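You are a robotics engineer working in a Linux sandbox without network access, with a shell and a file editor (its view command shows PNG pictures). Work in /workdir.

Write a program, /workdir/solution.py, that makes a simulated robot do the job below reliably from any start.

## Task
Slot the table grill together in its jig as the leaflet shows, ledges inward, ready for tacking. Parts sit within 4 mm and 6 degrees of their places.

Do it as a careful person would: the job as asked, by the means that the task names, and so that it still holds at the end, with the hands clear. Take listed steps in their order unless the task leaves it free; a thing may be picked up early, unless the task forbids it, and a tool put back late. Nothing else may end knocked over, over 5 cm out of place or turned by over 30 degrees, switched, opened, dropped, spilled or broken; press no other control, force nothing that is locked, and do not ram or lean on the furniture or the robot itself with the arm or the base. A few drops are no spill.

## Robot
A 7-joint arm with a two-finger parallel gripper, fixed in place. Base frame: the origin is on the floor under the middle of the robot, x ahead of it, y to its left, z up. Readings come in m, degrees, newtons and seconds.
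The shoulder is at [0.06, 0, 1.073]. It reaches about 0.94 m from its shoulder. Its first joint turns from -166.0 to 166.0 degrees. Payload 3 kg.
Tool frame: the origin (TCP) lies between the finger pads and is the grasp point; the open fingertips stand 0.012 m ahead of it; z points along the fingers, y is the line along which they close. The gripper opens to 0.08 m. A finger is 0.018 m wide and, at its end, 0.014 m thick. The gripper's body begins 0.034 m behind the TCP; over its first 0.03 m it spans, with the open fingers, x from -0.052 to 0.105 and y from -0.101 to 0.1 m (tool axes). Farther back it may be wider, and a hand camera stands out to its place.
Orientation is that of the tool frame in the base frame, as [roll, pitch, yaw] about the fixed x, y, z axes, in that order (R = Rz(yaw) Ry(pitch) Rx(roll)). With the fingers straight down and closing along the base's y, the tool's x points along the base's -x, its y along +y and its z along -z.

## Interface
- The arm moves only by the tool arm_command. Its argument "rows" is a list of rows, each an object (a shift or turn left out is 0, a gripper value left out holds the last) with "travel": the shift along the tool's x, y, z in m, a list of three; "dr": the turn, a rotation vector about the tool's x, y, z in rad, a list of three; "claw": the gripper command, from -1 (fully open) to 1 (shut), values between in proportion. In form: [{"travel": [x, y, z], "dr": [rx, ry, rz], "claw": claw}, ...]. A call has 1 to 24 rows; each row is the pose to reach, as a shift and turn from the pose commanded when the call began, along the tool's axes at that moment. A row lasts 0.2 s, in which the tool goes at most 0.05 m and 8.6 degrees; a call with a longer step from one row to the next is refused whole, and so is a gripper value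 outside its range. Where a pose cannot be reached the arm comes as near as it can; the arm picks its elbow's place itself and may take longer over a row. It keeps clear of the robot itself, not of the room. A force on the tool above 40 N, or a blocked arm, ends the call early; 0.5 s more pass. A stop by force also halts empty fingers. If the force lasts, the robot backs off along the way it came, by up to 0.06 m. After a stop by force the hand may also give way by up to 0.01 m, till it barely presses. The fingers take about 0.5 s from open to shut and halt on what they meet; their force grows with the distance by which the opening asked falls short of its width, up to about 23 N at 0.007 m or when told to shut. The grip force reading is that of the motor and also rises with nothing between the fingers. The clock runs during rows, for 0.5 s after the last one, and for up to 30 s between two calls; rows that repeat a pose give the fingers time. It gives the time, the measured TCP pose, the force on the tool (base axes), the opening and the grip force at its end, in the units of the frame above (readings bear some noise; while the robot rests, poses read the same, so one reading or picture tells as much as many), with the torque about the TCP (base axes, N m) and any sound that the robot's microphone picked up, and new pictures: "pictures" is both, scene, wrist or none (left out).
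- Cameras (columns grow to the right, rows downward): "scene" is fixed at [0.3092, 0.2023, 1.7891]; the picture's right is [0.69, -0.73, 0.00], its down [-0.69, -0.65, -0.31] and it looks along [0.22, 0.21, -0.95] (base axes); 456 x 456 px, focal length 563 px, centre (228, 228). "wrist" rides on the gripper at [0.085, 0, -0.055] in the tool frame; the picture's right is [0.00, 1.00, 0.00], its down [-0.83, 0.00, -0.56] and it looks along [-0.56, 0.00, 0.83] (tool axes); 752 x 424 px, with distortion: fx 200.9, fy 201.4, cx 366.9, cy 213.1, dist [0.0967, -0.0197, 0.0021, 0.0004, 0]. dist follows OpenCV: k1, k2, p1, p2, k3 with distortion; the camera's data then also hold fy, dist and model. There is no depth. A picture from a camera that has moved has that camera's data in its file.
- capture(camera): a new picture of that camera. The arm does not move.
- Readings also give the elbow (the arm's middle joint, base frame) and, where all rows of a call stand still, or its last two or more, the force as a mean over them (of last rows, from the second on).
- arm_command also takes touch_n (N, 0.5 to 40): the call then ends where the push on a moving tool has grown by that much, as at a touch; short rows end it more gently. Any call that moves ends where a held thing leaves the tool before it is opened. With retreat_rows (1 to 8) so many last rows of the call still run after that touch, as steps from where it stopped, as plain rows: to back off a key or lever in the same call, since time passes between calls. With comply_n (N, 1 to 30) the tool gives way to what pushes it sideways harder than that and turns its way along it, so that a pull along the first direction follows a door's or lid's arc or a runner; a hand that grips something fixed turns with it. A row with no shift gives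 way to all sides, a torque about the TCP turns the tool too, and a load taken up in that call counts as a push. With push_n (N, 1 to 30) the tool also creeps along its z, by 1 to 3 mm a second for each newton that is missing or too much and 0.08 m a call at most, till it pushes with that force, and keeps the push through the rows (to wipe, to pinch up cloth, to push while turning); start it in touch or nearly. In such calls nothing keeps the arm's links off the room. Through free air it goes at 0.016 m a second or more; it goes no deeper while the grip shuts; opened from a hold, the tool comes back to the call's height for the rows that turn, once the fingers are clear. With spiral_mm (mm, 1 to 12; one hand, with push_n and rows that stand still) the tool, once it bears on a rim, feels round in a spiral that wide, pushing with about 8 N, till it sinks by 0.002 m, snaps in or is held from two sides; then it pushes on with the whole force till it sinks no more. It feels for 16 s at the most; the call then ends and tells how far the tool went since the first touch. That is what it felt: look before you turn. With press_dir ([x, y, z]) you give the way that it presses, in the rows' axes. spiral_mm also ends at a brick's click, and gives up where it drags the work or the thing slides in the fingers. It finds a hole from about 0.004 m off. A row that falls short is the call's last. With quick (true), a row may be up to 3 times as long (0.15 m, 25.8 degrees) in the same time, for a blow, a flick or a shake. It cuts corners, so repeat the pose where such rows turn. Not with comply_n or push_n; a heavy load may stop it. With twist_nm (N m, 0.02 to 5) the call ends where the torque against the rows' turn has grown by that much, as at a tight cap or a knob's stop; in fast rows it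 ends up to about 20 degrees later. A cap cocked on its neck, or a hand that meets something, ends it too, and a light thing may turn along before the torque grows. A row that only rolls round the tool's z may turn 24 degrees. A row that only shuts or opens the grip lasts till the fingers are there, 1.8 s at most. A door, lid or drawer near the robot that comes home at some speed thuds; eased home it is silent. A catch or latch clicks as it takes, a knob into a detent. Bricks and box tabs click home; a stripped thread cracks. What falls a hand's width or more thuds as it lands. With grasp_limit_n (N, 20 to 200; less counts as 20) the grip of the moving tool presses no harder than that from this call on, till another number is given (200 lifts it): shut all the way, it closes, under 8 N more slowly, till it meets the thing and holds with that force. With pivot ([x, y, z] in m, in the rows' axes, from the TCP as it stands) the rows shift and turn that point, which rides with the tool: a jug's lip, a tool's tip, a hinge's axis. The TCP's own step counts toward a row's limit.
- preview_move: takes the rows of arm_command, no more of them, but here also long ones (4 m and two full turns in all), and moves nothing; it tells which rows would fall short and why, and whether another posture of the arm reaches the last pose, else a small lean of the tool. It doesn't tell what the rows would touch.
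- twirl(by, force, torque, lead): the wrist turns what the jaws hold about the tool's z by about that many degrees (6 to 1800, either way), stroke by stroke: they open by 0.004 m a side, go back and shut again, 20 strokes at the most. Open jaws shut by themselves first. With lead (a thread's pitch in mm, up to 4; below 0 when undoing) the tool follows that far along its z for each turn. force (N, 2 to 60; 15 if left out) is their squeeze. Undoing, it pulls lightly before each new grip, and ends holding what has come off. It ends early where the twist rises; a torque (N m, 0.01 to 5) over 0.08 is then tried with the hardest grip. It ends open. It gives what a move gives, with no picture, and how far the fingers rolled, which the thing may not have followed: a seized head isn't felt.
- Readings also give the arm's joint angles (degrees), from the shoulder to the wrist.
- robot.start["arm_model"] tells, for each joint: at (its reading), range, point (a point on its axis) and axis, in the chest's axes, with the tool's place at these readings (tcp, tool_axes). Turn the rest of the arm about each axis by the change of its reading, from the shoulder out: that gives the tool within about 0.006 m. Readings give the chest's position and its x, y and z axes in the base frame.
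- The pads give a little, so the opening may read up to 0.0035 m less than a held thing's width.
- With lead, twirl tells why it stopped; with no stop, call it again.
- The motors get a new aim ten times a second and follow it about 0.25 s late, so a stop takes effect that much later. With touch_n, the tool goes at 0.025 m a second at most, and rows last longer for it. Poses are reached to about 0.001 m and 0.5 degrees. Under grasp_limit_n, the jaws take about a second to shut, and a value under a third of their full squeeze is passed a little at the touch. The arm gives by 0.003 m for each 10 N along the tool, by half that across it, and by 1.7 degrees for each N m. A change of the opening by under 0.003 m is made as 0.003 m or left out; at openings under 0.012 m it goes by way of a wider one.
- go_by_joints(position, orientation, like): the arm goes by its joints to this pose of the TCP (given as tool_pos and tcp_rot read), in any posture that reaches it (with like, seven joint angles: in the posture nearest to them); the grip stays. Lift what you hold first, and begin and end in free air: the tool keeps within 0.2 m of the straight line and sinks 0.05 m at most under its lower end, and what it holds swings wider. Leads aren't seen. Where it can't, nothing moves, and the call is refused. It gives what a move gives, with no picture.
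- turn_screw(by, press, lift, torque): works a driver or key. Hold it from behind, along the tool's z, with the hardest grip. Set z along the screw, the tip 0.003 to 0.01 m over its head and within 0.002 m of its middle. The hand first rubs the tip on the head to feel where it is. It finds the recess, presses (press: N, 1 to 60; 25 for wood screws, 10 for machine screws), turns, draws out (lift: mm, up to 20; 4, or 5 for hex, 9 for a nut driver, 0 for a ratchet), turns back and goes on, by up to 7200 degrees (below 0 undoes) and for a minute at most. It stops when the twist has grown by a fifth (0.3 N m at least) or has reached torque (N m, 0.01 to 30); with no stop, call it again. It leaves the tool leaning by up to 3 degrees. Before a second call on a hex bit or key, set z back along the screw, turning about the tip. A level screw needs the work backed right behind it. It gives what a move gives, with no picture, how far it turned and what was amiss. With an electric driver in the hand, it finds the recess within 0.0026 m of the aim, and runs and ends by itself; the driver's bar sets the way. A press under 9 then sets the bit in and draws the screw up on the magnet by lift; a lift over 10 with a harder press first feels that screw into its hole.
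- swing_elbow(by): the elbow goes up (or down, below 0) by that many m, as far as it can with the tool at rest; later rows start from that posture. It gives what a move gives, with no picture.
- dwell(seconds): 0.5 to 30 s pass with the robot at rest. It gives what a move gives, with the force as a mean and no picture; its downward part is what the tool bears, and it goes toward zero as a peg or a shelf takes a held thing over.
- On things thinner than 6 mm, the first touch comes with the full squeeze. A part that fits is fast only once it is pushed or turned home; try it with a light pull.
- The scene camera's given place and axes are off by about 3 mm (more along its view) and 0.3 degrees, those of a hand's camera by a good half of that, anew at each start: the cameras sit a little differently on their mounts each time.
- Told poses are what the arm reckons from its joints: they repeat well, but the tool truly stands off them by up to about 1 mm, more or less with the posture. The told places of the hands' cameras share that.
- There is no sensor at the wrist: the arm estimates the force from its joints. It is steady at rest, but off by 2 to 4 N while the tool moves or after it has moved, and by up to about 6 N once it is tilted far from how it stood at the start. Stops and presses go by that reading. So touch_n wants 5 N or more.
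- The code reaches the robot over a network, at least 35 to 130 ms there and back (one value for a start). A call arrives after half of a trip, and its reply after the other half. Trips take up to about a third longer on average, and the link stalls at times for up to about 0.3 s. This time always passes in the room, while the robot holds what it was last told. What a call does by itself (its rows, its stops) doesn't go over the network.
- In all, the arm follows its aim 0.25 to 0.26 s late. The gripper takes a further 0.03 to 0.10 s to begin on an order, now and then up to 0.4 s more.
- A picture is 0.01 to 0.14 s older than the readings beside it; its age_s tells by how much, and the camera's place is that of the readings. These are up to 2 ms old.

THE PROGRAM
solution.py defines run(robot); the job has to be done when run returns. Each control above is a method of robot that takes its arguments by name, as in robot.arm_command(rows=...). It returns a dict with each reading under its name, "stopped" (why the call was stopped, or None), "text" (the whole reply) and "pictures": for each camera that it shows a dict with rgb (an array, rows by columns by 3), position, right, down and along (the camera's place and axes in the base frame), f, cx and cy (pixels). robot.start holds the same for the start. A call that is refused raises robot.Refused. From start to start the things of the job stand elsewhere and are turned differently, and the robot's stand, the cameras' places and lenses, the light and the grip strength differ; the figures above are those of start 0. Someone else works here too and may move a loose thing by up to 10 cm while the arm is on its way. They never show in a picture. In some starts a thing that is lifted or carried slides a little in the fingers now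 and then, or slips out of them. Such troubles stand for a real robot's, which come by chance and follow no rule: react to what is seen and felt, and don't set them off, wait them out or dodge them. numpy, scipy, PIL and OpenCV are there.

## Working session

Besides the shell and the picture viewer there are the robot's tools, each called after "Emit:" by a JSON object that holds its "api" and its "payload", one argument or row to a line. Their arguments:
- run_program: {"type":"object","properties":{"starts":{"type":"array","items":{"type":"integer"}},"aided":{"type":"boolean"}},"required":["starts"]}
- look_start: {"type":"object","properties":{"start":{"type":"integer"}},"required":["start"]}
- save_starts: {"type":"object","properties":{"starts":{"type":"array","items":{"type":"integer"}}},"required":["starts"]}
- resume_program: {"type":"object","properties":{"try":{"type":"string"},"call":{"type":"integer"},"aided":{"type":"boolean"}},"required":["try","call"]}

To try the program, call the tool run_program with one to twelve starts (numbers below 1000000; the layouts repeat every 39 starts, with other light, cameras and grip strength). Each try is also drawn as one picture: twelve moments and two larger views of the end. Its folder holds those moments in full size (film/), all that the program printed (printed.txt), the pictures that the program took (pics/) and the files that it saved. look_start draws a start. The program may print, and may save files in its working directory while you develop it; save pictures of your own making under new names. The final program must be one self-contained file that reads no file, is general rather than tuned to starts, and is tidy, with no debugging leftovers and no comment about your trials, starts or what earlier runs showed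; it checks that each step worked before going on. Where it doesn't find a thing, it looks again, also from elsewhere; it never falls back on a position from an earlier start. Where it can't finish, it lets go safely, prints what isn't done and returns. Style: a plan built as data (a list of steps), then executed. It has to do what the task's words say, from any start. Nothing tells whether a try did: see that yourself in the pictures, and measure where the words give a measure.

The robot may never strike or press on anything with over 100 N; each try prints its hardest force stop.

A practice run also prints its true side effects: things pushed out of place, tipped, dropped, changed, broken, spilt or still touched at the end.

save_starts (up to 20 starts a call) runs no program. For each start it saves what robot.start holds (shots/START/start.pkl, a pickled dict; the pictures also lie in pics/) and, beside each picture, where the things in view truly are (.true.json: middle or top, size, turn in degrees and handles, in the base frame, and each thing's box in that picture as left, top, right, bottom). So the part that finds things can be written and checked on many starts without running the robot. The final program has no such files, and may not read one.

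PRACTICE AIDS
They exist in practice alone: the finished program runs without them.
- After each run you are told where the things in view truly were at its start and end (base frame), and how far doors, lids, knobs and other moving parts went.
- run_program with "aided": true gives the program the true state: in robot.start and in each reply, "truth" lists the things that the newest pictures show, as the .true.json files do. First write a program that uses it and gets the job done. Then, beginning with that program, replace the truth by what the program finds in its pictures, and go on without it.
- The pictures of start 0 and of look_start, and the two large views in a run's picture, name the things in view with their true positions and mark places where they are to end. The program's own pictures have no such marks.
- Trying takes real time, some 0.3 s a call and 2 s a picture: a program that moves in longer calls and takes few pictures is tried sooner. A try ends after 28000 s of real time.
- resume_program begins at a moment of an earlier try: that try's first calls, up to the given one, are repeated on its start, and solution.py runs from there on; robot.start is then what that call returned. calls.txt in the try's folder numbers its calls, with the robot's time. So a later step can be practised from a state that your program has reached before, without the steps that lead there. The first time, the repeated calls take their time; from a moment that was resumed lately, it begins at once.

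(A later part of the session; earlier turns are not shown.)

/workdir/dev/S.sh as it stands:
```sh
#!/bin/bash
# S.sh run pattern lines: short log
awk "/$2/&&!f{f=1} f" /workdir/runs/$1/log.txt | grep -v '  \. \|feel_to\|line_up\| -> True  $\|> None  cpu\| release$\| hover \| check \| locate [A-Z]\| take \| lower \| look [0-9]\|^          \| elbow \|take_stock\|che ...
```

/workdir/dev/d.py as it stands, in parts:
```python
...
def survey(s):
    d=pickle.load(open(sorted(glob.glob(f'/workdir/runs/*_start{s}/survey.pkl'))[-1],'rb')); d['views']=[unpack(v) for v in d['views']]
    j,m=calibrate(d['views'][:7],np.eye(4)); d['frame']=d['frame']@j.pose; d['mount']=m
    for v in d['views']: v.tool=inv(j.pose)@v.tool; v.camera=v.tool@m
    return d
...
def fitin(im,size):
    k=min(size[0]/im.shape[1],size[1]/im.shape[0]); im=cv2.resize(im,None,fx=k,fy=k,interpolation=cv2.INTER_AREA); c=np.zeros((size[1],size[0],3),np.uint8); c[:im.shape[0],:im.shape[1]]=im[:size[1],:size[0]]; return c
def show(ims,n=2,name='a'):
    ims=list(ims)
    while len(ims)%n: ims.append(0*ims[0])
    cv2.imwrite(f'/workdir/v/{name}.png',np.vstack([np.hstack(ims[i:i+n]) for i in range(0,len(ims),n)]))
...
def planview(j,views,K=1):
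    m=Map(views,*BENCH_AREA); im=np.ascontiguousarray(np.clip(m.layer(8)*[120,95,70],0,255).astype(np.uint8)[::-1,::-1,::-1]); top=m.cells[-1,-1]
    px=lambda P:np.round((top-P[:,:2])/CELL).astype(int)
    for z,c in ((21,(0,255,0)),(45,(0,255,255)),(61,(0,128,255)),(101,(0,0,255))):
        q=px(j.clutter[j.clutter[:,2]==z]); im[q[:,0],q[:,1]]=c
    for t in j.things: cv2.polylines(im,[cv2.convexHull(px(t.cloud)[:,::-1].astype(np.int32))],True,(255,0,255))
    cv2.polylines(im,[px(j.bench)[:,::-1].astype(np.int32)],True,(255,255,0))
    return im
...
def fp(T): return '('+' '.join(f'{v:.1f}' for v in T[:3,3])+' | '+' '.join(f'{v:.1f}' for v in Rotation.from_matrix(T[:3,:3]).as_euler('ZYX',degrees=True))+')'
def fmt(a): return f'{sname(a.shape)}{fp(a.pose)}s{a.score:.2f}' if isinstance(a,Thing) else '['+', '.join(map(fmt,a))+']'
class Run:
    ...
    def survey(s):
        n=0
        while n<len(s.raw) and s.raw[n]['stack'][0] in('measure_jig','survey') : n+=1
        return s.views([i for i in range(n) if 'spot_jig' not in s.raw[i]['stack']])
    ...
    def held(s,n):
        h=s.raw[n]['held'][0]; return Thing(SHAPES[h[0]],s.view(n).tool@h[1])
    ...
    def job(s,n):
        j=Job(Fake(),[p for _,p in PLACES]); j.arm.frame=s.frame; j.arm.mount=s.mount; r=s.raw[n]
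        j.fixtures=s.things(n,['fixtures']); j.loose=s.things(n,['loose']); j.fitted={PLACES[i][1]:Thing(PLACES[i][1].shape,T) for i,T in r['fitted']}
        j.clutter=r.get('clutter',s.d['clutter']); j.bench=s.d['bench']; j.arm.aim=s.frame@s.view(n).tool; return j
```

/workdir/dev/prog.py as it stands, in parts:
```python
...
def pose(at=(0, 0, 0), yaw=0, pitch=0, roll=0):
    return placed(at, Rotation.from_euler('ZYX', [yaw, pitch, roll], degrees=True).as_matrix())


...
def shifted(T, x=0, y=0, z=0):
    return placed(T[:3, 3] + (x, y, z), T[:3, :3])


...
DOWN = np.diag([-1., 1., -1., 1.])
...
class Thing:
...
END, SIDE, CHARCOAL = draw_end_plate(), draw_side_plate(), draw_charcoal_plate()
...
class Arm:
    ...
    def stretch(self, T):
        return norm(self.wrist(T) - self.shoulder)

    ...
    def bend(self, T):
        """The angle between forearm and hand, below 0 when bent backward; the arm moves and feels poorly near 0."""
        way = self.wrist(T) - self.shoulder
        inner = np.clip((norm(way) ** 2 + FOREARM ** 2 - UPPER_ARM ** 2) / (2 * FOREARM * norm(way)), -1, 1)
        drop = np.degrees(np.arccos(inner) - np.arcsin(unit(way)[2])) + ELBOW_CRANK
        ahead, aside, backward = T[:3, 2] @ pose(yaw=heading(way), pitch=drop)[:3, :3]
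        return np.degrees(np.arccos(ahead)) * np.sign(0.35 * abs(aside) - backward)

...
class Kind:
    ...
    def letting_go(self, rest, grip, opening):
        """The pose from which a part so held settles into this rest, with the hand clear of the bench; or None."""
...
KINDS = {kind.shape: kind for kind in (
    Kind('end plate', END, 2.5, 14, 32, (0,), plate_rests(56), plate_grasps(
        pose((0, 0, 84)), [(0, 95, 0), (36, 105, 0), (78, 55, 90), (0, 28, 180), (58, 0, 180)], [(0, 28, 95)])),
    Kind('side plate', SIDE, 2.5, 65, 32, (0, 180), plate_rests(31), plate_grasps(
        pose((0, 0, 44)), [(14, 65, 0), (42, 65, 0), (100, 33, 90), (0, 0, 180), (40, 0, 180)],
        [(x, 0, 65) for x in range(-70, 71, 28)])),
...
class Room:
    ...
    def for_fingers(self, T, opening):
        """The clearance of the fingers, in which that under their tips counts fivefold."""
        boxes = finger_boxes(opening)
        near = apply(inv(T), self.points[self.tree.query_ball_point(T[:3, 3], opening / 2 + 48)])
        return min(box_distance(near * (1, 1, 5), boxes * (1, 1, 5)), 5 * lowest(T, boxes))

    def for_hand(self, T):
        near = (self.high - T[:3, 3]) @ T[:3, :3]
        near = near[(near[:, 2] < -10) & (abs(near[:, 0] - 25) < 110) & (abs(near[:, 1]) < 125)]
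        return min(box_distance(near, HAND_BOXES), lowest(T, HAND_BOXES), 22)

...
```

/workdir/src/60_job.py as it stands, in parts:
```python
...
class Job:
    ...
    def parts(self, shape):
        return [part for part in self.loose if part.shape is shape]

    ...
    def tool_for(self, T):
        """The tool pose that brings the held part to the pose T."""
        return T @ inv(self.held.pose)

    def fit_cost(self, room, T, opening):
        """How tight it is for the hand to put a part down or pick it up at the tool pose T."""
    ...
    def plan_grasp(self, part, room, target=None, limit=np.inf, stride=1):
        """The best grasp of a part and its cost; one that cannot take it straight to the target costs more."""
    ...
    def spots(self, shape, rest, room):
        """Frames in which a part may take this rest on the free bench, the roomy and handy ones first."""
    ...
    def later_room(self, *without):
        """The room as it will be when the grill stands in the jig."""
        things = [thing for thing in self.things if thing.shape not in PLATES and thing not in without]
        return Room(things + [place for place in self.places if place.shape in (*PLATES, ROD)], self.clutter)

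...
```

```bash
cd /workdir; grep "inspect" runs/041_start381/log.txt | sed 's/s0.00//; s/\[.*\]//' | cut -c1-125 | awk '$1<760 || $1>1050' | sed 's/^ *//; s/  */ /g'| head -30; awk '$1>626 && $1<676' runs/041_start381/log.txt | grep -v "  \. \|feel_to (" | sed 's/^ *//; s/  */ /g' | cut -c1-140 | head -34
```

```text
174.4 c72 inspect END(0.0 -80.0 8.0 | 0.0 0.0 0.0) -> END(0.0 -80.1 8.4 | -0.1 -0.1 -3.4)s0.76 OK 
222.6 c97 inspect END(0.0 80.0 8.0 | 180.0 0.0 0.0) -> END(-0.0 80.3 8.3 | 180.0 0.1 -1.3)s0.75 OK 
309.3 c152 inspect SIDE(60.0 0.0 48.0 | 90.0 0.0 0.0) -> SIDE(59.1 0.5 48.5 | 89.8 0.1 -0.3)s0.83 OK 
355.4 c173 inspect SIDE(-60.0 0.0 48.0 | 90.0 0.0 0.0) -> SIDE(-61.7 0.4 48.6 | 90.1 0.1 0.1)s0.76 OK 
410.3 c196 inspect CHARCOAL(0.0 0.0 53.0 | 90.0 0.0 0.0) -> CHARCOAL(0.3 1.5 53.5 | 90.1 0.6 0.3)s0.60 OK 
444.8 c213 inspect ROD(0.0 -56.0 109.0 | 0.0 0.0 0.0) -> ROD(-0.3 -55.9 109.0 | -0.4 -0.0 0.0)s1.00 OK 
476.6 c231 inspect ROD(0.0 -28.0 109.0 | 0.0 0.0 0.0) -> ROD(0.5 -27.8 109.0 | -0.2 -0.0 0.0)s0.99 OK 
506.6 c246 inspect ROD(0.0 0.0 109.0 | 0.0 0.0 0.0) -> ROD(-0.5 0.1 109.0 | -0.3 -0.0 0.0)s0.99 OK 
538.8 c262 inspect ROD(0.0 28.0 109.0 | 0.0 0.0 0.0) -> ROD(0.5 28.1 109.0 | -0.2 -0.0 0.0)s0.99 OK 
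572.8 c280 inspect ROD(0.0 56.0 109.0 | 0.0 0.0 0.0) -> ROD(0.7 55.8 109.0 | -0.3 -0.0 0.0)s1.00 OK 
605.2 c297 inspect HANDLE(0.0 -80.0 89.0 | -90.0 0.0 0.0) -> HANDLE(0.1 -80.7 89.6 | -89.0 3.8 -1.9)s0.68 OK 
741.5 c381 inspect HANDLE(0.0 80.0 89.0 | 90.0 0.0 0.0) -> HANDLE(-0.1 78.6 89.0 | 89.7 2.8 0.7)s0.55 OK 
750.2 c386 inspect ROD(0.0 -56.0 109.0 | 0.0 0.0 0.0) -> ROD(4.0 -55.9 108.4 | 0.1 -0.5 0.0)s0.92 NO 
752.5 c388 inspect ROD(0.0 -56.0 109.0 | 0.0 0.0 0.0) -> ROD(3.7 -55.7 109.0 | -0.3 0.0 0.0)s0.92 NO 
756.3 c392 inspect ROD(0.0 -56.0 109.0 | 0.0 0.0 0.0) -> ROD(3.8 -55.8 109.3 | -0.2 1.2 0.0)s0.93 NO 
756.3 c392 inspect ROD(0.0 -28.0 109.0 | 0.0 0.0 0.0) -> ROD(4.5 -27.8 108.7 | -0.5 -0.1 -0.0)s0.91 NO 
758.5 c394 inspect ROD(0.0 -28.0 109.0 | 0.0 0.0 0.0) -> ROD(4.5 -27.6 109.0 | -0.6 0.0 0.0)s0.88 NO 
1077.7 c559 inspect ROD(0.0 28.0 109.0 | 0.0 0.0 0.0) -> ROD(0.0 28.5 109.0 | -0.1 -0.0 -0.0)s0.99 OK 
1110.3 c577 inspect ROD(0.0 56.0 109.0 | 0.0 0.0 0.0) -> ROD(-0.0 56.1 109.0 | -0.2 -0.0 -0.0)s0.99 OK 
1114.4 c581 inspect HANDLE(0.0 -80.0 89.0 | -90.0 0.0 0.0) -> HANDLE(-1.0 -79.4 89.7 | -89.9 3.0 0.3)s0.61 OK 
1114.4 c581 inspect HANDLE(0.0 80.0 89.0 | 90.0 0.0 0.0) -> HANDLE(-1.1 81.0 88.6 | 90.1 3.0 0.2)s0.57 OK 
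1114.4 c581 inspect ROD(0.0 -56.0 109.0 | 0.0 0.0 0.0) -> ROD(0.8 -56.0 108.3 | -0.3 -0.0 0.0)s0.99 OK 
1114.4 c581 inspect ROD(0.0 -28.0 109.0 | 0.0 0.0 0.0) -> ROD(-0.0 -28.0 108.7 | -0.2 -0.5 0.0)s0.98 OK 
1114.4 c581 inspect ROD(0.0 0.0 109.0 | 0.0 0.0 0.0) -> ROD(0.2 -0.1 108.3 | -0.2 -0.5 -0.0)s0.99 OK 
1114.4 c581 inspect ROD(0.0 28.0 109.0 | 0.0 0.0 0.0) -> ROD(0.2 27.9 108.2 | -0.3 -0.2 0.0)s0.99 OK 
1114.4 c581 inspect ROD(0.0 56.0 109.0 | 0.0 0.0 0.0) -> ROD(0.3 56.1 107.9 | 0.1 0.2 0.0)s0.97 OK 
627.0 c306 put HANDLE(0.0 80.0 89.0 | 90.0 0.0 0.0)s0.00 24 None
627.0 c306 hover HANDLE(0.0 80.0 89.0 | 90.0 0.0 0.0)s0.00 24
637.5 c309 look 67 tool(0.3 99.6 144.3 | 89.5 -9.6 0.3) gap 24.8
637.5 c309 read_grip -> None HANDLE(25.5 0.3 10.9 | -179.9 -9.4 -179.8)s0.73 
637.5 c309 hover -> (0.0 80.0 89.0 | 90.0 0.0 0.0) 
637.5 c309 line_up (0.0 80.0 118.0 | 90.0 0.0 0.0)
639.5 c311 line_up -> [-0.3 -0.2 -1.2] 
639.5 c311 lower (0.0 80.0 89.0 | 90.0 0.0 0.0) [-0.3 -0.2 -1.2] 2
642.7 c312 STOP stopped in row 13: touch tool(0.3 103.0 107.9 | 90.0 -9.7 0.0) F [0.8, -1.1, -1.6] gap 24.8 []
642.7 c312 feel_to -> 5.80 
646.3 c315 STOP stopped in row 5: touch tool(0.1 103.3 109.3 | 90.4 -9.5 -0.8) F [3.6, 1.1, -2.7] gap 24.8 []
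646.3 c315 feel_to -> 7.28 
649.6 c318 STOP stopped in row 5: touch tool(0.1 103.3 109.4 | 90.1 -9.2 0.0) F [1.3, -1.8, -2.4] gap 24.8 []
649.6 c318 feel_to -> 7.51 
652.9 c321 STOP stopped in row 5: touch tool(-0.0 103.7 109.2 | 90.2 -9.5 -0.3) F [1.5, -1.7, -0.3] gap 24.8 []
652.9 c321 feel_to -> 7.18 
656.1 c324 STOP stopped in row 5: touch tool(0.1 103.2 109.5 | 90.4 -9.5 0.1) F [0.6, -0.9, -3.2] gap 24.8 []
656.1 c324 feel_to -> 7.48 
659.6 c327 STOP stopped in row 5: touch tool(-0.2 103.7 109.0 | 90.5 -9.3 -0.8) F [5.2, 4.8, -3.0] gap 24.8 []
659.6 c327 feel_to -> 7.06 
662.9 c330 STOP stopped in row 5: touch tool(0.1 102.5 108.8 | 90.0 -9.5 0.0) F [3.4, 1.5, -1.3] gap 24.8 []
662.9 c330 feel_to -> 6.78 
666.2 c333 STOP stopped in row 5: touch tool(0.6 104.0 108.6 | 89.9 -9.4 0.1) F [0.9, -2.2, -0.7] gap 24.8 []
666.2 c333 feel_to -> 6.63 
669.4 c336 STOP stopped in row 5: touch tool(-0.0 102.4 108.9 | 90.3 -9.5 -0.5) F [3.1, 2.7, -2.4] gap 24.8 []
669.4 c336 feel_to -> 6.88 
669.4 c336 lower !! Trouble the handle would not go down
669.4 c336 hover HANDLE(0.0 80.0 89.0 | 90.0 0.0 0.0)s0.00 24
672.9 c339 look 68 tool(0.4 102.8 143.4 | 90.0 -9.4 0.1) gap 24.8
672.9 c339 read_grip -> None HANDLE(26.6 0.2 4.4 | -180.0 -29.5 -179.4)s0.72 
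672.9 c339 put -> False 
672.9 c339 lay_aside
672.9 c339 set_down (-200.0 0.0 0.0 | 90.0 0.0 0.0) HANDLE(-200.0 0.0 0.0 | 90.0 0.0 0.0)s0.00 12 3
```

```bash
cd /workdir; grep -c "lower !! " runs/03[3-9]_*/log.txt runs/04*/log.txt | grep -v ":0"; grep -h "lower !! " runs/03[3-9]_*/log.txt runs/04*/log.txt | sed 's/.*lower/lower/' | sort | uniq -c; for f in runs/03[3-9]_*/log.txt runs/04*/log.txt; do awk '/ put HANDLE/{h=1} / release/{if(h)print n; h=0;n=""} h&&/feel_to ->/{n=n" "$NF}' $f; done | awk '{print NF}' | sort -n | uniq -c; awk '$1>190 && $1<230' runs/041_start384/log.txt | grep -v "  \. \|feel_to (" | sed 's/^ *//; s/  */ /g' | cut -c1-140 | head -30
```

```text
runs/038_start308/log.txt:1
runs/038_start328/log.txt:27
runs/041_start381/log.txt:3
runs/041_start384/log.txt:3
      2 lower !! Bumped the hand met something
      4 lower !! Trouble the end plate would not go down
      1 lower !! Trouble the handle would not go down
     27 lower !! Trouble the rod would not go down
     71 1
      3 2
      1 7
      1 10
191.5 c81 put END(0.0 -80.0 8.0 | 0.0 0.0 0.0)s0.00 14 None
191.5 c81 hover END(0.0 -80.0 8.0 | 0.0 0.0 0.0)s0.00 14
196.3 c83 look 25 tool(-1.6 -79.6 143.5 | 0.1 -0.6 0.0) gap 3.0
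196.3 c83 read_grip -> None END(1.6 0.0 82.4 | -180.0 -2.9 -180.0)s0.00 
196.3 c83 hover -> (0.0 -80.0 8.0 | 0.0 0.0 0.0) 
196.3 c83 line_up (0.0 -80.0 27.0 | 0.0 0.0 0.0)
199.1 c85 line_up -> [ 0.9 -0.2 0.3] 
199.1 c85 lower (0.0 -80.0 8.0 | 0.0 0.0 0.0) [ 0.9 -0.2 0.3] 2
201.2 c86 STOP stopped in row 8: touch tool(-2.8 -79.5 99.2 | 0.1 -3.0 0.1) F [0.7, -1.6, -2.3] gap 3.0 []
201.2 c86 feel_to -> 10.77 
204.2 c89 STOP stopped in row 4: touch tool(-2.4 -79.3 99.4 | 0.1 -3.0 -0.1) F [-2.1, -2.5, 0.5] gap 3.0 []
204.2 c89 feel_to -> 10.97 
207.1 c92 STOP stopped in row 4: touch tool(-1.4 -80.7 101.2 | 0.1 -3.0 0.3) F [0.1, 0.4, -1.3] gap 3.0 []
207.1 c92 feel_to -> 12.77 
210.1 c95 STOP stopped in row 4: touch tool(0.3 -80.3 102.7 | -0.4 -3.4 -0.3) F [1.7, 0.6, -0.3] gap 3.0 []
210.1 c95 feel_to -> 14.29 
213.7 c98 STOP stopped in row 7: touch tool(-2.8 -80.4 95.0 | 0.1 -2.4 0.2) F [2.1, 1.5, -0.9] gap 3.0 []
213.7 c98 feel_to -> 6.54 
217.3 c101 STOP stopped in row 6: touch tool(0.1 -78.9 92.7 | 0.1 -2.4 -0.5) F [1.1, -1.0, -1.4] gap 3.0 []
217.3 c101 feel_to -> 4.24 
220.4 c104 STOP stopped in row 5: touch tool(-2.5 -80.8 94.6 | 0.0 -3.7 0.5) F [2.4, 1.1, -0.6] gap 3.0 []
220.4 c104 feel_to -> 6.21 
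223.5 c107 STOP stopped in row 5: touch tool(-1.6 -81.1 93.9 | 0.0 -2.8 0.6) F [0.7, 3.3, 0.6] gap 3.0 []
223.5 c107 feel_to -> 5.46 
226.7 c110 STOP stopped in row 5: touch tool(-2.2 -79.7 94.5 | 0.1 -3.3 -0.3) F [1.8, 1.4, -2.0] gap 3.0 []
226.7 c110 feel_to -> 6.08 
226.7 c110 lower !! Trouble the end plate would not go down
226.7 c110 hover END(0.0 -80.0 8.0 | 0.0 0.0 0.0)s0.00 14
228.9 c112 look 26 tool(-3.4 -80.2 140.8 | 0.0 -2.7 -0.5) gap 3.0
228.9 c112 read_grip -> None END(11.2 0.0 81.5 | -180.0 -4.4 -180.0)s0.00 
```

```bash
cd /workdir; ls runs/041_start376/film | tr '\n' ' '; cd dev; cat > c_.py <<'EOF'
from d import *
f=sorted(glob.glob('/workdir/runs/041_start376/film/*scene*')) or sorted(glob.glob('/workdir/runs/041_start376/film/*'))
show([fitin(cv2.imread(x)[120:360,200:456],(512,480)) for x in (f[0],f[-1])])
EOF
python c_.py; cd ..; dev/S.sh 041_start376 'pick ROD' 30 | grep -v "read_grip\|put "
```

```text
00_0s.png 01_23s.png 02_48s.png 03_117s.png 04_146s.png 05_189s.png 06_238s.png 07_306s.png 08_388s.png 09_505s.png 10_631s.png 11_779s.png 106 pick ROD(57 -37 12 | 30 0 0)s1.00 G(-36 0 9 | 0 0 0) o22 w9 a0 c4.2
146 pick ROD(-124 -12 11 | 2 -4 0)s0.99 G(12 0 2 | 0 10 0) o22 w9 a0 c0.9
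185 pick END(-18 159 7 | 0 0 -0)s0.66 G(0 0 84 | 0 0 0) o16 w3 a0 c0.0
216 pick END(-18 202 6 | 0 0 -0)s0.48 G(0 0 84 | 180 0 0) o16 w3 a0 c0.1
257 pick SIDE(-18 253 6 | 0 0 -0)s0.36 G(0 0 44 | 0 0 0) o16 w3 a0 c0.0
301 pick SIDE(-18 296 6 | 0 0 -0)s0.51 G(0 0 44 | 0 0 0) o16 w3 a0 c0.0
344 pick CHARCOAL(122 -225 0 | 91 0 -0)s0.67 G(0 0 30 | 0 0 0) o22 w4 a0 c0.0
```

View /workdir/v/a.png

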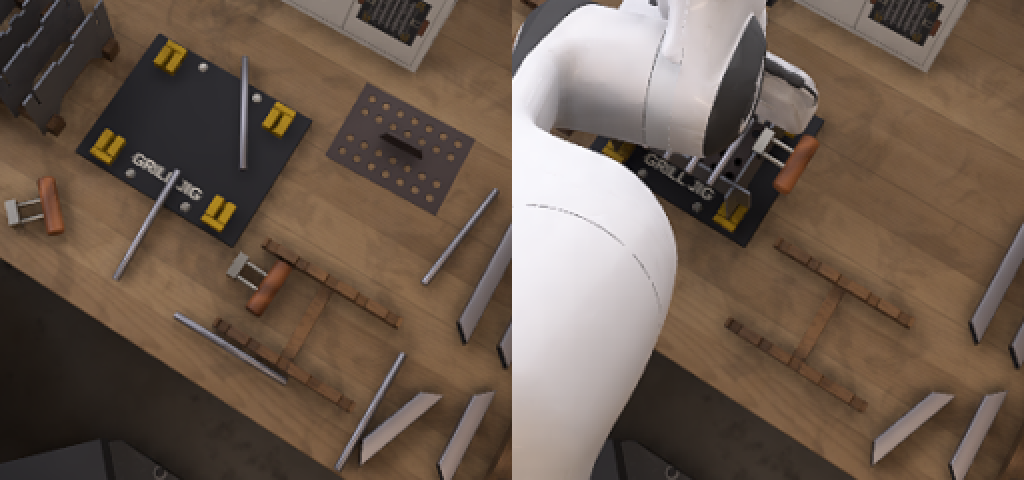

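Emit:
{"api": "run_program", "payload": {
  "starts": [390,394,395,396,398,399,401,403,427,428]
}}

```text
start 390: the program ran to its end; ended at 936 s after 408 calls; force stops 0; side effects: none; picture: runs/042_start390/film.png
truly, at the start (base frame, m): end plate middle [0.358, 0.568, 0.798], turned 45.0 degrees; side plate middle [0.296, 0.631, 0.778], turned 45.0 degrees; grill handle middle [0.287, 0.408, 0.752], turned 55.0 degrees; end plate middle [0.388, 0.538, 0.798], turned 45.0 degrees; side plate middle [0.326, 0.6, 0.778], turned 45.0 degrees; grill handle middle [0.364, 0.333, 0.752], turned -104.0 degrees; charcoal plate middle [0.758, 0.31, 0.754], turned 8.0 degrees; grill rod middle [0.541, 0.237, 0.76], turned 45.0 degrees; grill rod middle [0.569, 0.209, 0.76], turned 45.0 degrees; grill rod middle [0.528, 0.421, 0.753], turned 153.0 degrees; grill rod middle [0.609, 0.509, 0.751], turned 177.0 degrees; grill rod middle [0.661, 0.105, 0.745], turned -135.0 degrees; short mitred tube middle [0.698, 0.059, 0.75], turned 45.0 degrees
truly, at the end (base frame, m): end plate middle [0.467, 0.487, 0.8], turned -135.0 degrees; side plate middle [0.477, 0.392, 0.82], turned 135.0 degrees; grill handle middle [0.594, 0.361, 0.84], turned -45.0 degrees; end plate middle [0.572, 0.382, 0.8], turned 45.0 degrees; side plate middle [0.562, 0.477, 0.82], turned 135.0 degrees; grill handle middle [0.445, 0.508, 0.841], turned 135.0 degrees; charcoal plate middle [0.519, 0.435, 0.807], turned 135.0 degrees; grill rod middle [0.56, 0.395, 0.849], turned 45.0 degrees; grill rod middle [0.539, 0.415, 0.849], turned 45.0 degrees; grill rod middle [0.52, 0.435, 0.849], turned 45.0 degrees; grill rod middle [0.5, 0.455, 0.849], turned 45.0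 degrees; grill rod middle [0.48, 0.475, 0.849], turned -135.0 degrees; leaflet middle [0.654, 0.739, 0.873], turned -41.0 degrees; long mitred tube middle [0.822, 0.182, 0.75], turned 45.0 degrees; short mitred tube middle [0.698, 0.059, 0.75], turned 45.0 degrees
clear the jig: the part slipped out of the fingers
fit rod 1: the part slipped out of the fingers
The grill is slotted together.
time 936.1 cpu 269 views 115 calls 407

start 394: the program ran to its end; ended at 664 s after 308 calls; force stops 0; side effects: none; picture: runs/042_start394/film.png
truly, at the start (base frame, m): end plate middle [0.287, 0.498, 0.798], turned 45.0 degrees; side plate middle [0.225, 0.56, 0.778], turned 45.0 degrees; grill handle middle [0.273, 0.291, 0.752], turned -67.0 degrees; end plate middle [0.318, 0.467, 0.798], turned 45.0 degrees; side plate middle [0.255, 0.53, 0.778], turned 45.0 degrees; grill handle middle [0.402, 0.165, 0.752], turned -60.0 degrees; charcoal plate middle [0.68, 0.245, 0.754], turned -116.0 degrees; grill rod middle [0.258, 0.213, 0.745], turned 134.0 degrees; grill rod middle [0.395, 0.379, 0.756], turned 58.0 degrees; grill rod middle [0.527, 0.11, 0.76], turned 45.0 degrees; grill rod middle [0.555, 0.081, 0.76], turned 45.0 degrees; grill rod middle [0.612, 0.0, 0.745], turned 46.0 degrees
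truly, at the end (base frame, m): end plate middle [0.397, 0.417, 0.801], turned -135.0 degrees; side plate middle [0.407, 0.322, 0.82], turned 135.0 degrees; grill handle middle [0.523, 0.29, 0.84], turned -45.0 degrees; end plate middle [0.501, 0.312, 0.801], turned 45.0 degrees; side plate middle [0.492, 0.407, 0.82], turned 135.0 degrees; grill handle middle [0.375, 0.438, 0.84], turned 135.0 degrees; charcoal plate middle [0.449, 0.365, 0.807], turned -45.0 degrees; grill rod middle [0.43, 0.384, 0.849], turned 45.0 degrees; grill rod middle [0.449, 0.364, 0.849], turned 45.0 degrees; grill rod middle [0.469, 0.344, 0.849], turned 45.0 degrees; grill rod middle [0.489, 0.324, 0.849], turned 45.0 degrees; grill rod middle [0.409, 0.403, 0.849], turned 45.0 degrees; leaflet middle [0.739, 0.498, 0.873], turned -40.0 degrees; long mitred tube middle [0.751, 0.112, 0.75], turned 45.0 degrees; short mitred tube middle [0.627, -0.012, 0.75], turned 45.0 degrees
The grill is slotted together.
time 664.3 cpu 133 views 74 calls 307

start 395: the program ran to its end; ended at 631 s after 294 calls; force stops 0; side effects: none; picture: runs/042_start395/film.png
truly, at the start (base frame, m): end plate middle [0.216, 0.568, 0.798], turned 45.0 degrees; side plate middle [0.154, 0.631, 0.778], turned 45.0 degrees; grill handle middle [0.148, 0.44, 0.752], turned -160.0 degrees; end plate middle [0.247, 0.538, 0.798], turned 45.0 degrees; side plate middle [0.185, 0.6, 0.778], turned 45.0 degrees; grill handle middle [0.299, 0.304, 0.752], turned 133.0 degrees; charcoal plate middle [0.579, 0.315, 0.754], turned -28.0 degrees; grill rod middle [0.588, 0.152, 0.745], turned 48.0 degrees; grill rod middle [0.496, 0.403, 0.753], turned -129.0 degrees; grill rod middle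 [0.359, 0.219, 0.745], turned 21.0 degrees; grill rod middle [0.484, 0.152, 0.76], turned 45.0 degrees; grill rod middle [0.492, 0.107, 0.756], turned 49.0 degrees
truly, at the end (base frame, m): end plate middle [0.326, 0.487, 0.8], turned -135.0 degrees; side plate middle [0.336, 0.392, 0.82], turned 135.0 degrees; grill handle middle [0.305, 0.509, 0.84], turned 135.0 degrees; end plate middle [0.43, 0.382, 0.8], turned 45.0 degrees; side plate middle [0.421, 0.477, 0.82], turned 135.0 degrees; grill handle middle [0.452, 0.361, 0.84], turned -45.0 degrees; charcoal plate middle [0.378, 0.436, 0.807], turned -45.0 degrees; grill rod middle [0.359, 0.454, 0.849], turned 45.0 degrees; grill rod middle [0.378, 0.435, 0.849], turned 45.0 degrees; grill rod middle [0.339, 0.474, 0.849], turned -135.0 degrees; grill rod middle [0.398, 0.415, 0.849], turned 45.0 degrees; grill rod middle [0.418, 0.395, 0.849], turned 45.0 degrees; leaflet middle [0.543, 0.719, 0.873], turned -45.0 degrees; long mitred tube middle [0.68, 0.182, 0.75], turned 45.0 degrees; short mitred tube middle [0.556, 0.059, 0.75], turned 45.0 degrees
The grill is slotted together.
time 630.6 cpu 120 views 72 calls 293

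start 396: the program ran to its end; ended at 644 s after 288 calls; force stops 0; side effects: none; picture: runs/042_start396/film.png
truly, at the start (base frame, m): end plate middle [0.358, 0.639, 0.798], turned 45.0 degrees; side plate middle [0.296, 0.701, 0.778], turned 45.0 degrees; grill handle middle [0.317, 0.441, 0.752], turned 135.0 degrees; end plate middle [0.388, 0.609, 0.798], turned 45.0 degrees; side plate middle [0.326, 0.671, 0.778], turned 45.0 degrees; grill handle middle [0.419, 0.358, 0.752], turned 164.0 degrees; charcoal plate middle [0.719, 0.381, 0.754], turned 127.0 degrees; grill rod middle [0.538, 0.552, 0.753], turned 145.0 degrees; grill rod middle [0.569, 0.279, 0.76], turned 45.0 degrees; grill rod middle [0.505, 0.185, 0.745], turned 135.0 degrees; grill rod middle [0.626, 0.223, 0.76], turned 45.0 degrees; grill rod middle [0.641, 0.145, 0.745], turned -136.0 degrees; short mitred tube middle [0.698, 0.129, 0.75], turned 45.0 degrees; short mitred tube middle [0.735, 0.093, 0.75], turned 45.0 degrees
truly, at the end (base frame, m): end plate middle [0.468, 0.558, 0.801], turned -135.0 degrees; side plate middle [0.477, 0.463, 0.82], turned 135.0 degrees; grill handle middle [0.446, 0.58, 0.84], turned 135.0 degrees; end plate middle [0.572, 0.453, 0.801], turned 45.0 degrees; side plate middle [0.562, 0.548, 0.82], turned 135.0 degrees; grill handle middle [0.594, 0.431, 0.84], turned -45.0 degrees; charcoal plate middle [0.52, 0.505, 0.807], turned 135.0 degrees; grill rod middle [0.54, 0.485, 0.849], turned 45.0 degrees; grill rod middle [0.56, 0.465, 0.849], turned 45.0 degrees; grill rod middle [0.5, 0.525, 0.849], turned 45.0 degrees; grill rod middle [0.52, 0.505, 0.849], turned 45.0 degrees; grill rod middle [0.48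, 0.545, 0.849], turned -135.0 degrees; leaflet middle [0.698, 0.733, 0.873], turned -52.0 degrees; long mitred tube middle [0.822, 0.253, 0.75], turned 45.0 degrees; short mitred tube middle [0.698, 0.129, 0.75], turned 45.0 degrees
The grill is slotted together.
time 644.4 cpu 116 views 72 calls 287

start 398: the program ran to its end; ended at 294 s after 96 calls; force stops 0; side effects: none; picture: runs/042_start398/film.png
truly, at the start (base frame, m): end plate middle [0.705, 0.099, 0.798], turned 0.0 degrees; side plate middle [0.705, 0.187, 0.778], turned 0.0 degrees; grill handle middle [0.568, -0.057, 0.752], turned 162.0 degrees; end plate middle [0.705, 0.056, 0.798], turned 0.0 degrees; side plate middle [0.705, 0.144, 0.778], turned 0.0 degrees; grill handle middle [0.541, 0.07, 0.752], turned 127.0 degrees; charcoal plate middle [0.828, -0.369, 0.754], turned -87.0 degrees; grill rod middle [0.729, -0.374, 0.745], turned -95.0 degrees; grill rod middle [0.883, -0.136, 0.745], turned -51.0 degrees; grill rod middle [0.6, -0.345, 0.76], turned 0.0 degrees; grill rod middle [0.534, -0.172, 0.745], turned 49.0 degrees; grill rod middle [0.715, -0.201, 0.753], turned 53.0 degrees
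truly, at the end (base frame, m): end plate middle [0.705, 0.099, 0.798], turned 0.0 degrees; side plate middle [0.705, 0.187, 0.778], turned 0.0 degrees; grill handle middle [0.568, -0.057, 0.752], turned 162.0 degrees; end plate middle [0.705, 0.056, 0.798], turned 0.0 degrees; side plate middle [0.705, 0.144, 0.778], turned 0.0 degrees; grill handle middle [0.541, 0.07, 0.752], turned 127.0 degrees; charcoal plate middle [0.811, -0.351, 0.754], turned -86.0 degrees; grill rod middle [0.729, -0.374, 0.745], turned -95.0 degrees; grill rod middle [0.587, -0.384, 0.76], turned 180.0 degrees; grill rod middle [0.6, -0.345, 0.76], turned 0.0 degrees; grill rod middle [0.534, -0.172, 0.745], turned 49.0 degrees; grill rod middle [0.599, -0.304, 0.76], turned 0.0 degrees; long mitred tube middle [0.76, -0.502, 0.75], turned 0.0 degrees; long mitred tube middle [0.76, -0.554, 0.75], turned 0.0 degrees; leaflet middle [1.028, -0.131, 0.873], turned -88.0 degrees; locating peg middle [0.795, -0.615, 0.772], turned -90.0 degrees
clear the jig: there is no place to lay the charcoal plate aside
empty the hand: there is no place to lay the charcoal plate aside
empty the hand: there is no place to lay the charcoal plate aside
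empty the hand: there is no place to lay the charcoal plate aside
empty the hand: there is no place to lay the charcoal plate aside
empty the hand: there is no place to lay the charcoal plate aside
empty the hand: there is no place to lay the charcoal plate aside
empty the hand: there is no place to lay the charcoal plate aside
empty the hand: there is no place to lay the charcoal plate aside
Not done: empty the hand, clear the jig, fit the right end plate, fit the left end plate, fit the far side plate, fit the near side plate, fit the charcoal plate, fit rod 1, fit rod 2, fit rod 3, fit rod 4, fit rod 5, fit the right handle, fit the left handle, check the grill
time 294.0 cpu 186 views 27 calls 95

start 399: the program ran to its end; ended at 639 s after 296 calls; force stops 0; side effects: none; picture: runs/042_start399/film.png
truly, at the start (base frame, m): end plate middle [0.358, 0.568, 0.798], turned 45.0 degrees; side plate middle [0.296, 0.631, 0.778], turned 45.0 degrees; grill handle middle [0.357, 0.355, 0.752], turned -42.0 degrees; end plate middle [0.388, 0.538, 0.798], turned 45.0 degrees; side plate middle [0.326, 0.6, 0.778], turned 45.0 degrees; grill handle middle [0.45, 0.239, 0.752], turned 178.0 degrees; charcoal plate middle [0.758, 0.356, 0.754], turned -37.0 degrees; grill rod middle [0.496, 0.391, 0.753], turned 66.0 degrees; grill rod middle [0.569, 0.209, 0.76], turned 45.0 degrees; grill rod middle [0.598, 0.18, 0.76], turned 45.0 degrees; grill rod middle [0.717, 0.252, 0.745], turned 147.0 degrees; grill rod middle [0.64, 0.068, 0.745], turned -140.0 degrees; short mitred tube middle [0.698, 0.059, 0.75], turned 45.0 degrees; short mitred tube middle [0.735, 0.022, 0.75], turned 45.0 degrees; locating peg middle [0.757, -0.042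, 0.772], turned -45.0 degrees; locating peg middle [0.791, -0.008, 0.772], turned -45.0 degrees
truly, at the end (base frame, m): end plate middle [0.467, 0.487, 0.8], turned -135.0 degrees; side plate middle [0.478, 0.392, 0.82], turned 135.0 degrees; grill handle middle [0.594, 0.361, 0.84], turned -45.0 degrees; end plate middle [0.572, 0.383, 0.8], turned 45.0 degrees; side plate middle [0.562, 0.477, 0.82], turned 135.0 degrees; grill handle middle [0.445, 0.508, 0.84], turned 135.0 degrees; charcoal plate middle [0.52, 0.435, 0.807], turned -45.0 degrees; grill rod middle [0.56, 0.395, 0.849], turned 45.0 degrees; grill rod middle [0.54, 0.414, 0.849], turned 45.0 degrees; grill rod middle [0.521, 0.435, 0.849], turned 45.0 degrees; grill rod middle [0.5, 0.454, 0.849], turned 45.0 degrees; grill rod middle [0.48, 0.474, 0.849], turned -135.0 degrees; leaflet middle [0.745, 0.639, 0.873], turned -48.0 degrees; long mitred tube middle [0.822, 0.182, 0.75], turned 45.0 degrees; short mitred tube middle [0.698, 0.059, 0.75], turned 45.0 degrees
The grill is slotted together.
time 638.8 cpu 119 views 72 calls 295

start 401: the program ran to its end; ended at 582 s after 283 calls; force stops 0; side effects: none; picture: runs/042_start401/film.png
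truly, at the start (base frame, m): end plate middle [0.287, 0.568, 0.798], turned 45.0 degrees; side plate middle [0.225, 0.631, 0.778], turned 45.0 degrees; grill handle middle [0.186, 0.442, 0.752], turned 108.0 degrees; end plate middle [0.318, 0.538, 0.798], turned 45.0 degrees; side plate middle [0.255, 0.6, 0.778], turned 45.0 degrees; grill handle middle [0.371, 0.248, 0.752], turned 25.0 degrees; charcoal plate middle [0.69, 0.267, 0.754], turned -142.0 degrees; grill rod middle [0.272, 0.347, 0.745], turned 83.0 degrees; grill rod middle [0.499, 0.209, 0.76], turned 45.0 degrees; grill rod middle [0.513, 0.404, 0.753], turned 174.0 degrees; grill rod middle [0.549, 0.148, 0.76], turned 45.0 degrees; grill rod middle [0.583, 0.124, 0.76], turned 45.0 degrees
truly, at the end (base frame, m): end plate middle [0.397, 0.487, 0.801], turned -135.0 degrees; side plate middle [0.407, 0.392, 0.82], turned 135.0 degrees; grill handle middle [0.375, 0.509, 0.84], turned 135.0 degrees; end plate middle [0.501, 0.382, 0.8], turned 45.0 degrees; side plate middle [0.492, 0.477, 0.82], turned 135.0 degrees; grill handle middle [0.523, 0.361, 0.84], turned -45.0 degrees; charcoal plate middle [0.448, 0.437, 0.807], turned 135.0 degrees; grill rod middle [0.41, 0.474, 0.849], turned 45.0 degrees; grill rod middle [0.469, 0.415, 0.849], turned 45.0 degrees; grill rod middle [0.489, 0.395, 0.849], turned 45.0 degrees; grill rod middle [0.449, 0.434, 0.849], turned 45.0 degrees; grill rod middle [0.43, 0.454, 0.849], turned 45.0 degrees; leaflet middle [0.647, 0.68, 0.873], turned -43.0 degrees; long mitred tube middle [0.751, 0.182, 0.75], turned 45.0 degrees; short mitred tube middle [0.627, 0.059, 0.75], turned 45.0 degrees
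The grill is slotted together.
time 581.7 cpu 107 views 71 calls 282

start 403: the program ran to its end; ended at 641 s after 297 calls; force stops 0; side effects: none; picture: runs/042_start403/film.png
truly, at the start (base frame, m): end plate middle [0.705, 0.149, 0.798], turned 0.0 degrees; side plate middle [0.705, 0.237, 0.778], turned 0.0 degrees; grill handle middle [0.543, -0.008, 0.752], turned 64.0 degrees; end plate middle [0.705, 0.106, 0.798], turned 0.0 degrees; side plate middle [0.705, 0.194, 0.778], turned 0.0 degrees; grill handle middle [0.557, -0.137, 0.752], turned 71.0 degrees; charcoal plate middle [0.813, -0.277, 0.754], turned -162.0 degrees; grill rod middle [0.809, -0.079, 0.753], turned -176.0 degrees; grill rod middle [0.842, -0.019, 0.751], turned 163.0 degrees; grill rod middle [0.6, -0.295, 0.76], turned 0.0 degrees; grill rod middle [0.6, -0.335, 0.76], turned 0.0 degrees; grill rod middle [0.627, -0.402, 0.745], turned -13.0 degrees
truly, at the end (base frame, m): end plate middle [0.725, 0.014, 0.801], turned -180.0 degrees; side plate middle [0.665, -0.06, 0.82], turned 90.0 degrees; grill handle middle [0.725, 0.045, 0.84], turned 90.0 degrees; end plate middle [0.725, -0.134, 0.801], turned 0.0 degrees; side plate middle [0.785, -0.06, 0.82], turned 90.0 degrees; grill handle middle [0.725, -0.165, 0.84], turned -90.0 degrees; charcoal plate middle [0.724, -0.06, 0.807], turned -90.0 degrees; grill rod middle [0.724, -0.088, 0.849], turned -180.0 degrees; grill rod middle [0.725, -0.116, 0.849], turned 0.0 degrees; grill rod middle [0.724, -0.059, 0.849], turned 0.0 degrees; grill rod middle [0.725, -0.032, 0.849], turned 0.0 degrees; grill rod middle [0.725, -0.004, 0.849], turned 0.0 degrees; leaflet middle [1.046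, -0.106, 0.873], turned -92.0 degrees; long mitred tube middle [0.76, -0.452, 0.75], turned 0.0 degrees; short mitred tube middle [0.585, -0.452, 0.75], turned 0.0 degrees
The grill is slotted together.
time 640.5 cpu 120 views 73 calls 296

start 427: the program ran to its end; ended at 627 s after 290 calls; force stops 0; side effects: none; picture: runs/042_start427/film.png
truly, at the start (base frame, m): end plate middle [0.605, 0.049, 0.798], turned 0.0 degrees; side plate middle [0.605, 0.137, 0.778], turned 0.0 degrees; grill handle middle [0.447, -0.014, 0.752], turned 123.0 degrees; end plate middle [0.605, 0.006, 0.798], turned 0.0 degrees; side plate middle [0.605, 0.094, 0.778], turned 0.0 degrees; grill handle middle [0.438, -0.236, 0.752], turned -2.0 degrees; charcoal plate middle [0.725, -0.418, 0.754], turned -112.0 degrees; grill rod middle [0.503, -0.173, 0.745], turned 101.0 degrees; grill rod middle [0.5, -0.355, 0.76], turned 0.0 degrees; grill rod middle [0.5, -0.395, 0.76], turned 0.0 degrees; grill rod middle [0.632, -0.146, 0.753], turned -153.0 degrees; grill rod middle [0.532, -0.554, 0.745], turned 106.0 degrees
truly, at the end (base frame, m): end plate middle [0.625, -0.086, 0.8], turned -180.0 degrees; side plate middle [0.566, -0.16, 0.82], turned 90.0 degrees; grill handle middle [0.625, -0.055, 0.84], turned 90.0 degrees; end plate middle [0.626, -0.234, 0.8], turned 0.0 degrees; side plate middle [0.685, -0.16, 0.82], turned 90.0 degrees; grill handle middle [0.626, -0.264, 0.84], turned -90.0 degrees; charcoal plate middle [0.625, -0.161, 0.807], turned -90.0 degrees; grill rod middle [0.625, -0.132, 0.849], turned 0.0 degrees; grill rod middle [0.626, -0.188, 0.849], turned 0.0 degrees; grill rod middle [0.625, -0.16, 0.849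], turned 0.0 degrees; grill rod middle [0.625, -0.216, 0.849], turned -180.0 degrees; grill rod middle [0.625, -0.104, 0.849], turned 0.0 degrees; leaflet middle [0.953, -0.124, 0.873], turned -93.0 degrees; long mitred tube middle [0.66, -0.552, 0.75], turned 0.0 degrees; short mitred tube middle [0.457, -0.557, 0.75], turned 7.0 degrees
The grill is slotted together.
time 626.9 cpu 128 views 73 calls 289

start 428: the program ran to its end; ended at 672 s after 291 calls; force stops 0; side effects: none; picture: runs/042_start428/film.png
truly, at the start (base frame, m): end plate middle [0.393, 0.604, 0.798], turned 45.0 degrees; side plate middle [0.331, 0.666, 0.778], turned 45.0 degrees; grill handle middle [0.283, 0.48, 0.752], turned 177.0 degrees; end plate middle [0.424, 0.573, 0.798], turned 45.0 degrees; side plate middle [0.361, 0.636, 0.778], turned 45.0 degrees; grill handle middle [0.402, 0.384, 0.752], turned -115.0 degrees; charcoal plate middle [0.748, 0.377, 0.754], turned 54.0 degrees; grill rod middle [0.509, 0.276, 0.745], turned 37.0 degrees; grill rod middle [0.554, 0.493, 0.753], turned -35.0 degrees; grill rod middle [0.633, 0.216, 0.76], turned 45.0 degrees; grill rod middle [0.651, 0.526, 0.745], turned -47.0 degrees; grill rod middle [0.722, 0.192, 0.759], turned -128.0 degrees
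truly, at the end (base frame, m): end plate middle [0.503, 0.523, 0.8], turned -135.0 degrees; side plate middle [0.513, 0.428, 0.82], turned 135.0 degrees; grill handle middle [0.482, 0.545, 0.84], turned 135.0 degrees; end plate middle [0.608, 0.418, 0.8], turned 45.0 degrees; side plate middle [0.598, 0.513, 0.82], turned 135.0 degrees; grill handle middle [0.63, 0.397, 0.84], turned -45.0 degrees; charcoal plate middle [0.555, 0.471, 0.807], turned 135.0 degrees; grill rod middle [0.516, 0.511, 0.849], turned 45.0 degrees; grill rod middle [0.595, 0.43, 0.849], turned -135.0 degrees; grill rod middle [0.576, 0.451, 0.849], turned 45.0 degrees; grill rod middle [0.555, 0.47, 0.849], turned -135.0 degrees; grill rod middle [0.535, 0.49, 0.849], turned -135.0 degrees; leaflet middle [0.688, 0.749, 0.873], turned -39.0 degrees; long mitred tube middle [0.857, 0.218, 0.75], turned 45.0 degrees; short mitred tube middle [0.733, 0.094, 0.75], turned 45.0 degrees
The grill is slotted together.
time 671.7 cpu 159 views 75 calls 290
```

```bash
cd /workdir; dev/S.sh 042_start398 'clear_jig' 20; grep "locate\|plan_push" runs/042_start398/log.txt | cut -c1-140; cd dev; cat > c_.py <<'EOF'
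from d import *
r=Run('042_start398'); n=len(r.raw)-1; j=r.job(n)
p=j.parts(CHARCOAL)[0]; print(fmt(p),j.bench)
for nm,room in (('now',j.room(p)),('later',j.later_room(p))):
    g,c=j.plan_grasp(p,room); T=p.pose@g.pose; print(nm,c,fp(g.pose@DOWN),g.cost,room.for_hand(T),room.for_fingers(T,g.opening),j.arm.stretch(T),j.arm.bend(T))
j.loose.remove(p); room=j.room(); later=j.later_room(); kind=KINDS[CHARCOAL]; rest=kind.rests[0]
g=j.plan_grasp(p,room)[0]; j.grasp=g; j.held=Thing(CHARCOAL,g.grip)
T=kind.letting_go(rest,j.held.pose,10); print(T is None)
F=list(j.spots(CHARCOAL,rest,room)); print(len(F))
for f in F[:6]: print(fp(f),j.fit_cost(room,j.tool_for(shifted(f@T,z=5)),10),j.plan_grasp(Thing(CHARCOAL,f),later)[1])
cv2.imwrite('/workdir/v/a.png',cv2.resize(planview(j,r.survey()),None,fx=1.6,fy=1.6))
EOF
python c_.py
```

```text
71 clear_jig
108 pick ROD(-9 -91 13 | 52 0 0)s1.00 G(0 0 7 | 0 0 0) o22 w9 a0 c1.1
122 put ROD(-125 -192 20 | 0 0 -0)s0.00 8
128 read_grip -> None ROD(0 0 8 | 180 0 180)s0.00 
162 pick ROD(157 -26 5 | 128 0 0)s0.99 G(49 0 9 | 0 10 0) o22 w9 a0 c4.4
181 put ROD(-125 -272 20 | 0 0 -0)s0.00 8
181 put -> False 
181 put ROD(-112 -272 20 | 0 0 -0)s0.00 8
181 put -> False 
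181 put ROD(-138 -272 20 | 0 0 -0)s0.00 8
191 read_grip -> None ROD(47 0 18 | -180 9 -180)s0.00 
214 push CHARCOAL(102 -259 0 | 92 0 -0)s0.60 (52 -199 14 | -135 0 -180) [-21 21 0. ] True
244 pick CHARCOAL(84 -241 0 | 93 0 -0)s0.60 G(12 0 30 | 0 20 -4) o22 w4 a0 c3.9
258 lay_aside !! there is no place to lay the charcoal plate aside
258 lay_aside !! there is no place to lay the charcoal plate aside
258 lay_aside !! there is no place to lay the charcoal plate aside
258 lay_aside !! there is no place to lay the charcoal plate aside
258 lay_aside !! there is no place to lay the charcoal plate aside
258 lay_aside !! there is no place to lay the charcoal plate aside
258 lay_aside !! there is no place to lay the charcoal plate aside
  71.5 c36    locate ROD(-9.9 -91.7 12.2 | 52.8 -0.7 0.0)s1.00
 134.8 c50    locate ROD(158.5 -26.4 5.4 | 128.3 -0.1 0.0)s0.99
 162.2 c55    plan_push ROD(157.7 -26.4 5.6 | 128.4 0.0 0.0)s0.99 room 8.37
 198.3 c70    locate CHARCOAL(103.1 -259.6 -0.8 | 92.6 0.0 -0.3)s0.60
 214.6 c75    plan_push CHARCOAL(102.5 -259.2 -0.4 | 92.7 0.2 -0.1)s0.60 room 11.94
 214.6 c75    plan_push -> [(52.3 -199.2 14.6 | -135.0 0.0 -180.0), [-21.2  21.2   0. ], True]  
 233.4 c82    locate CHARCOAL(82.5 -240.5 -0.4 | 92.7 0.2 -0.1)s0.60
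 244.9 c87    locate -> None  cpu 3
CHARCOAL(82.5 -240.5 -0.4 | 92.7 0.2 -0.1)s0.00 [[-251.5 -550.5]
 [-251.5  360. ]
 [ 279.5  360. ]
 [ 279.5 -550.5]]
now 3.777777777777778 (0.0 0.0 30.0 | 0.0 20.0 -4.0) 3.777777777777778 22 66.43491829237266 706.7193114211365 47.403553714918864
later 3.777777777777778 (0.0 0.0 30.0 | 0.0 20.0 -4.0) 3.777777777777778 22 66.43491829237266 706.7193114211365 47.403553714918864
False
26
(100.0 -220.0 0.0 | 90.0 0.0 0.0) inf 9.694444444444445
(100.0 -220.0 0.0 | -90.0 0.0 0.0) inf 9.794444444444444
(100.0 -240.0 0.0 | 90.0 0.0 0.0) inf 16.694444444444443
(100.0 -240.0 0.0 | -90.0 0.0 0.0) inf 16.694444444444443
(100.0 -260.0 0.0 | 90.0 0.0 0.0) inf 25.694444444444443
(100.0 -260.0 0.0 | -90.0 0.0 0.0) inf 25.694444444444443
```

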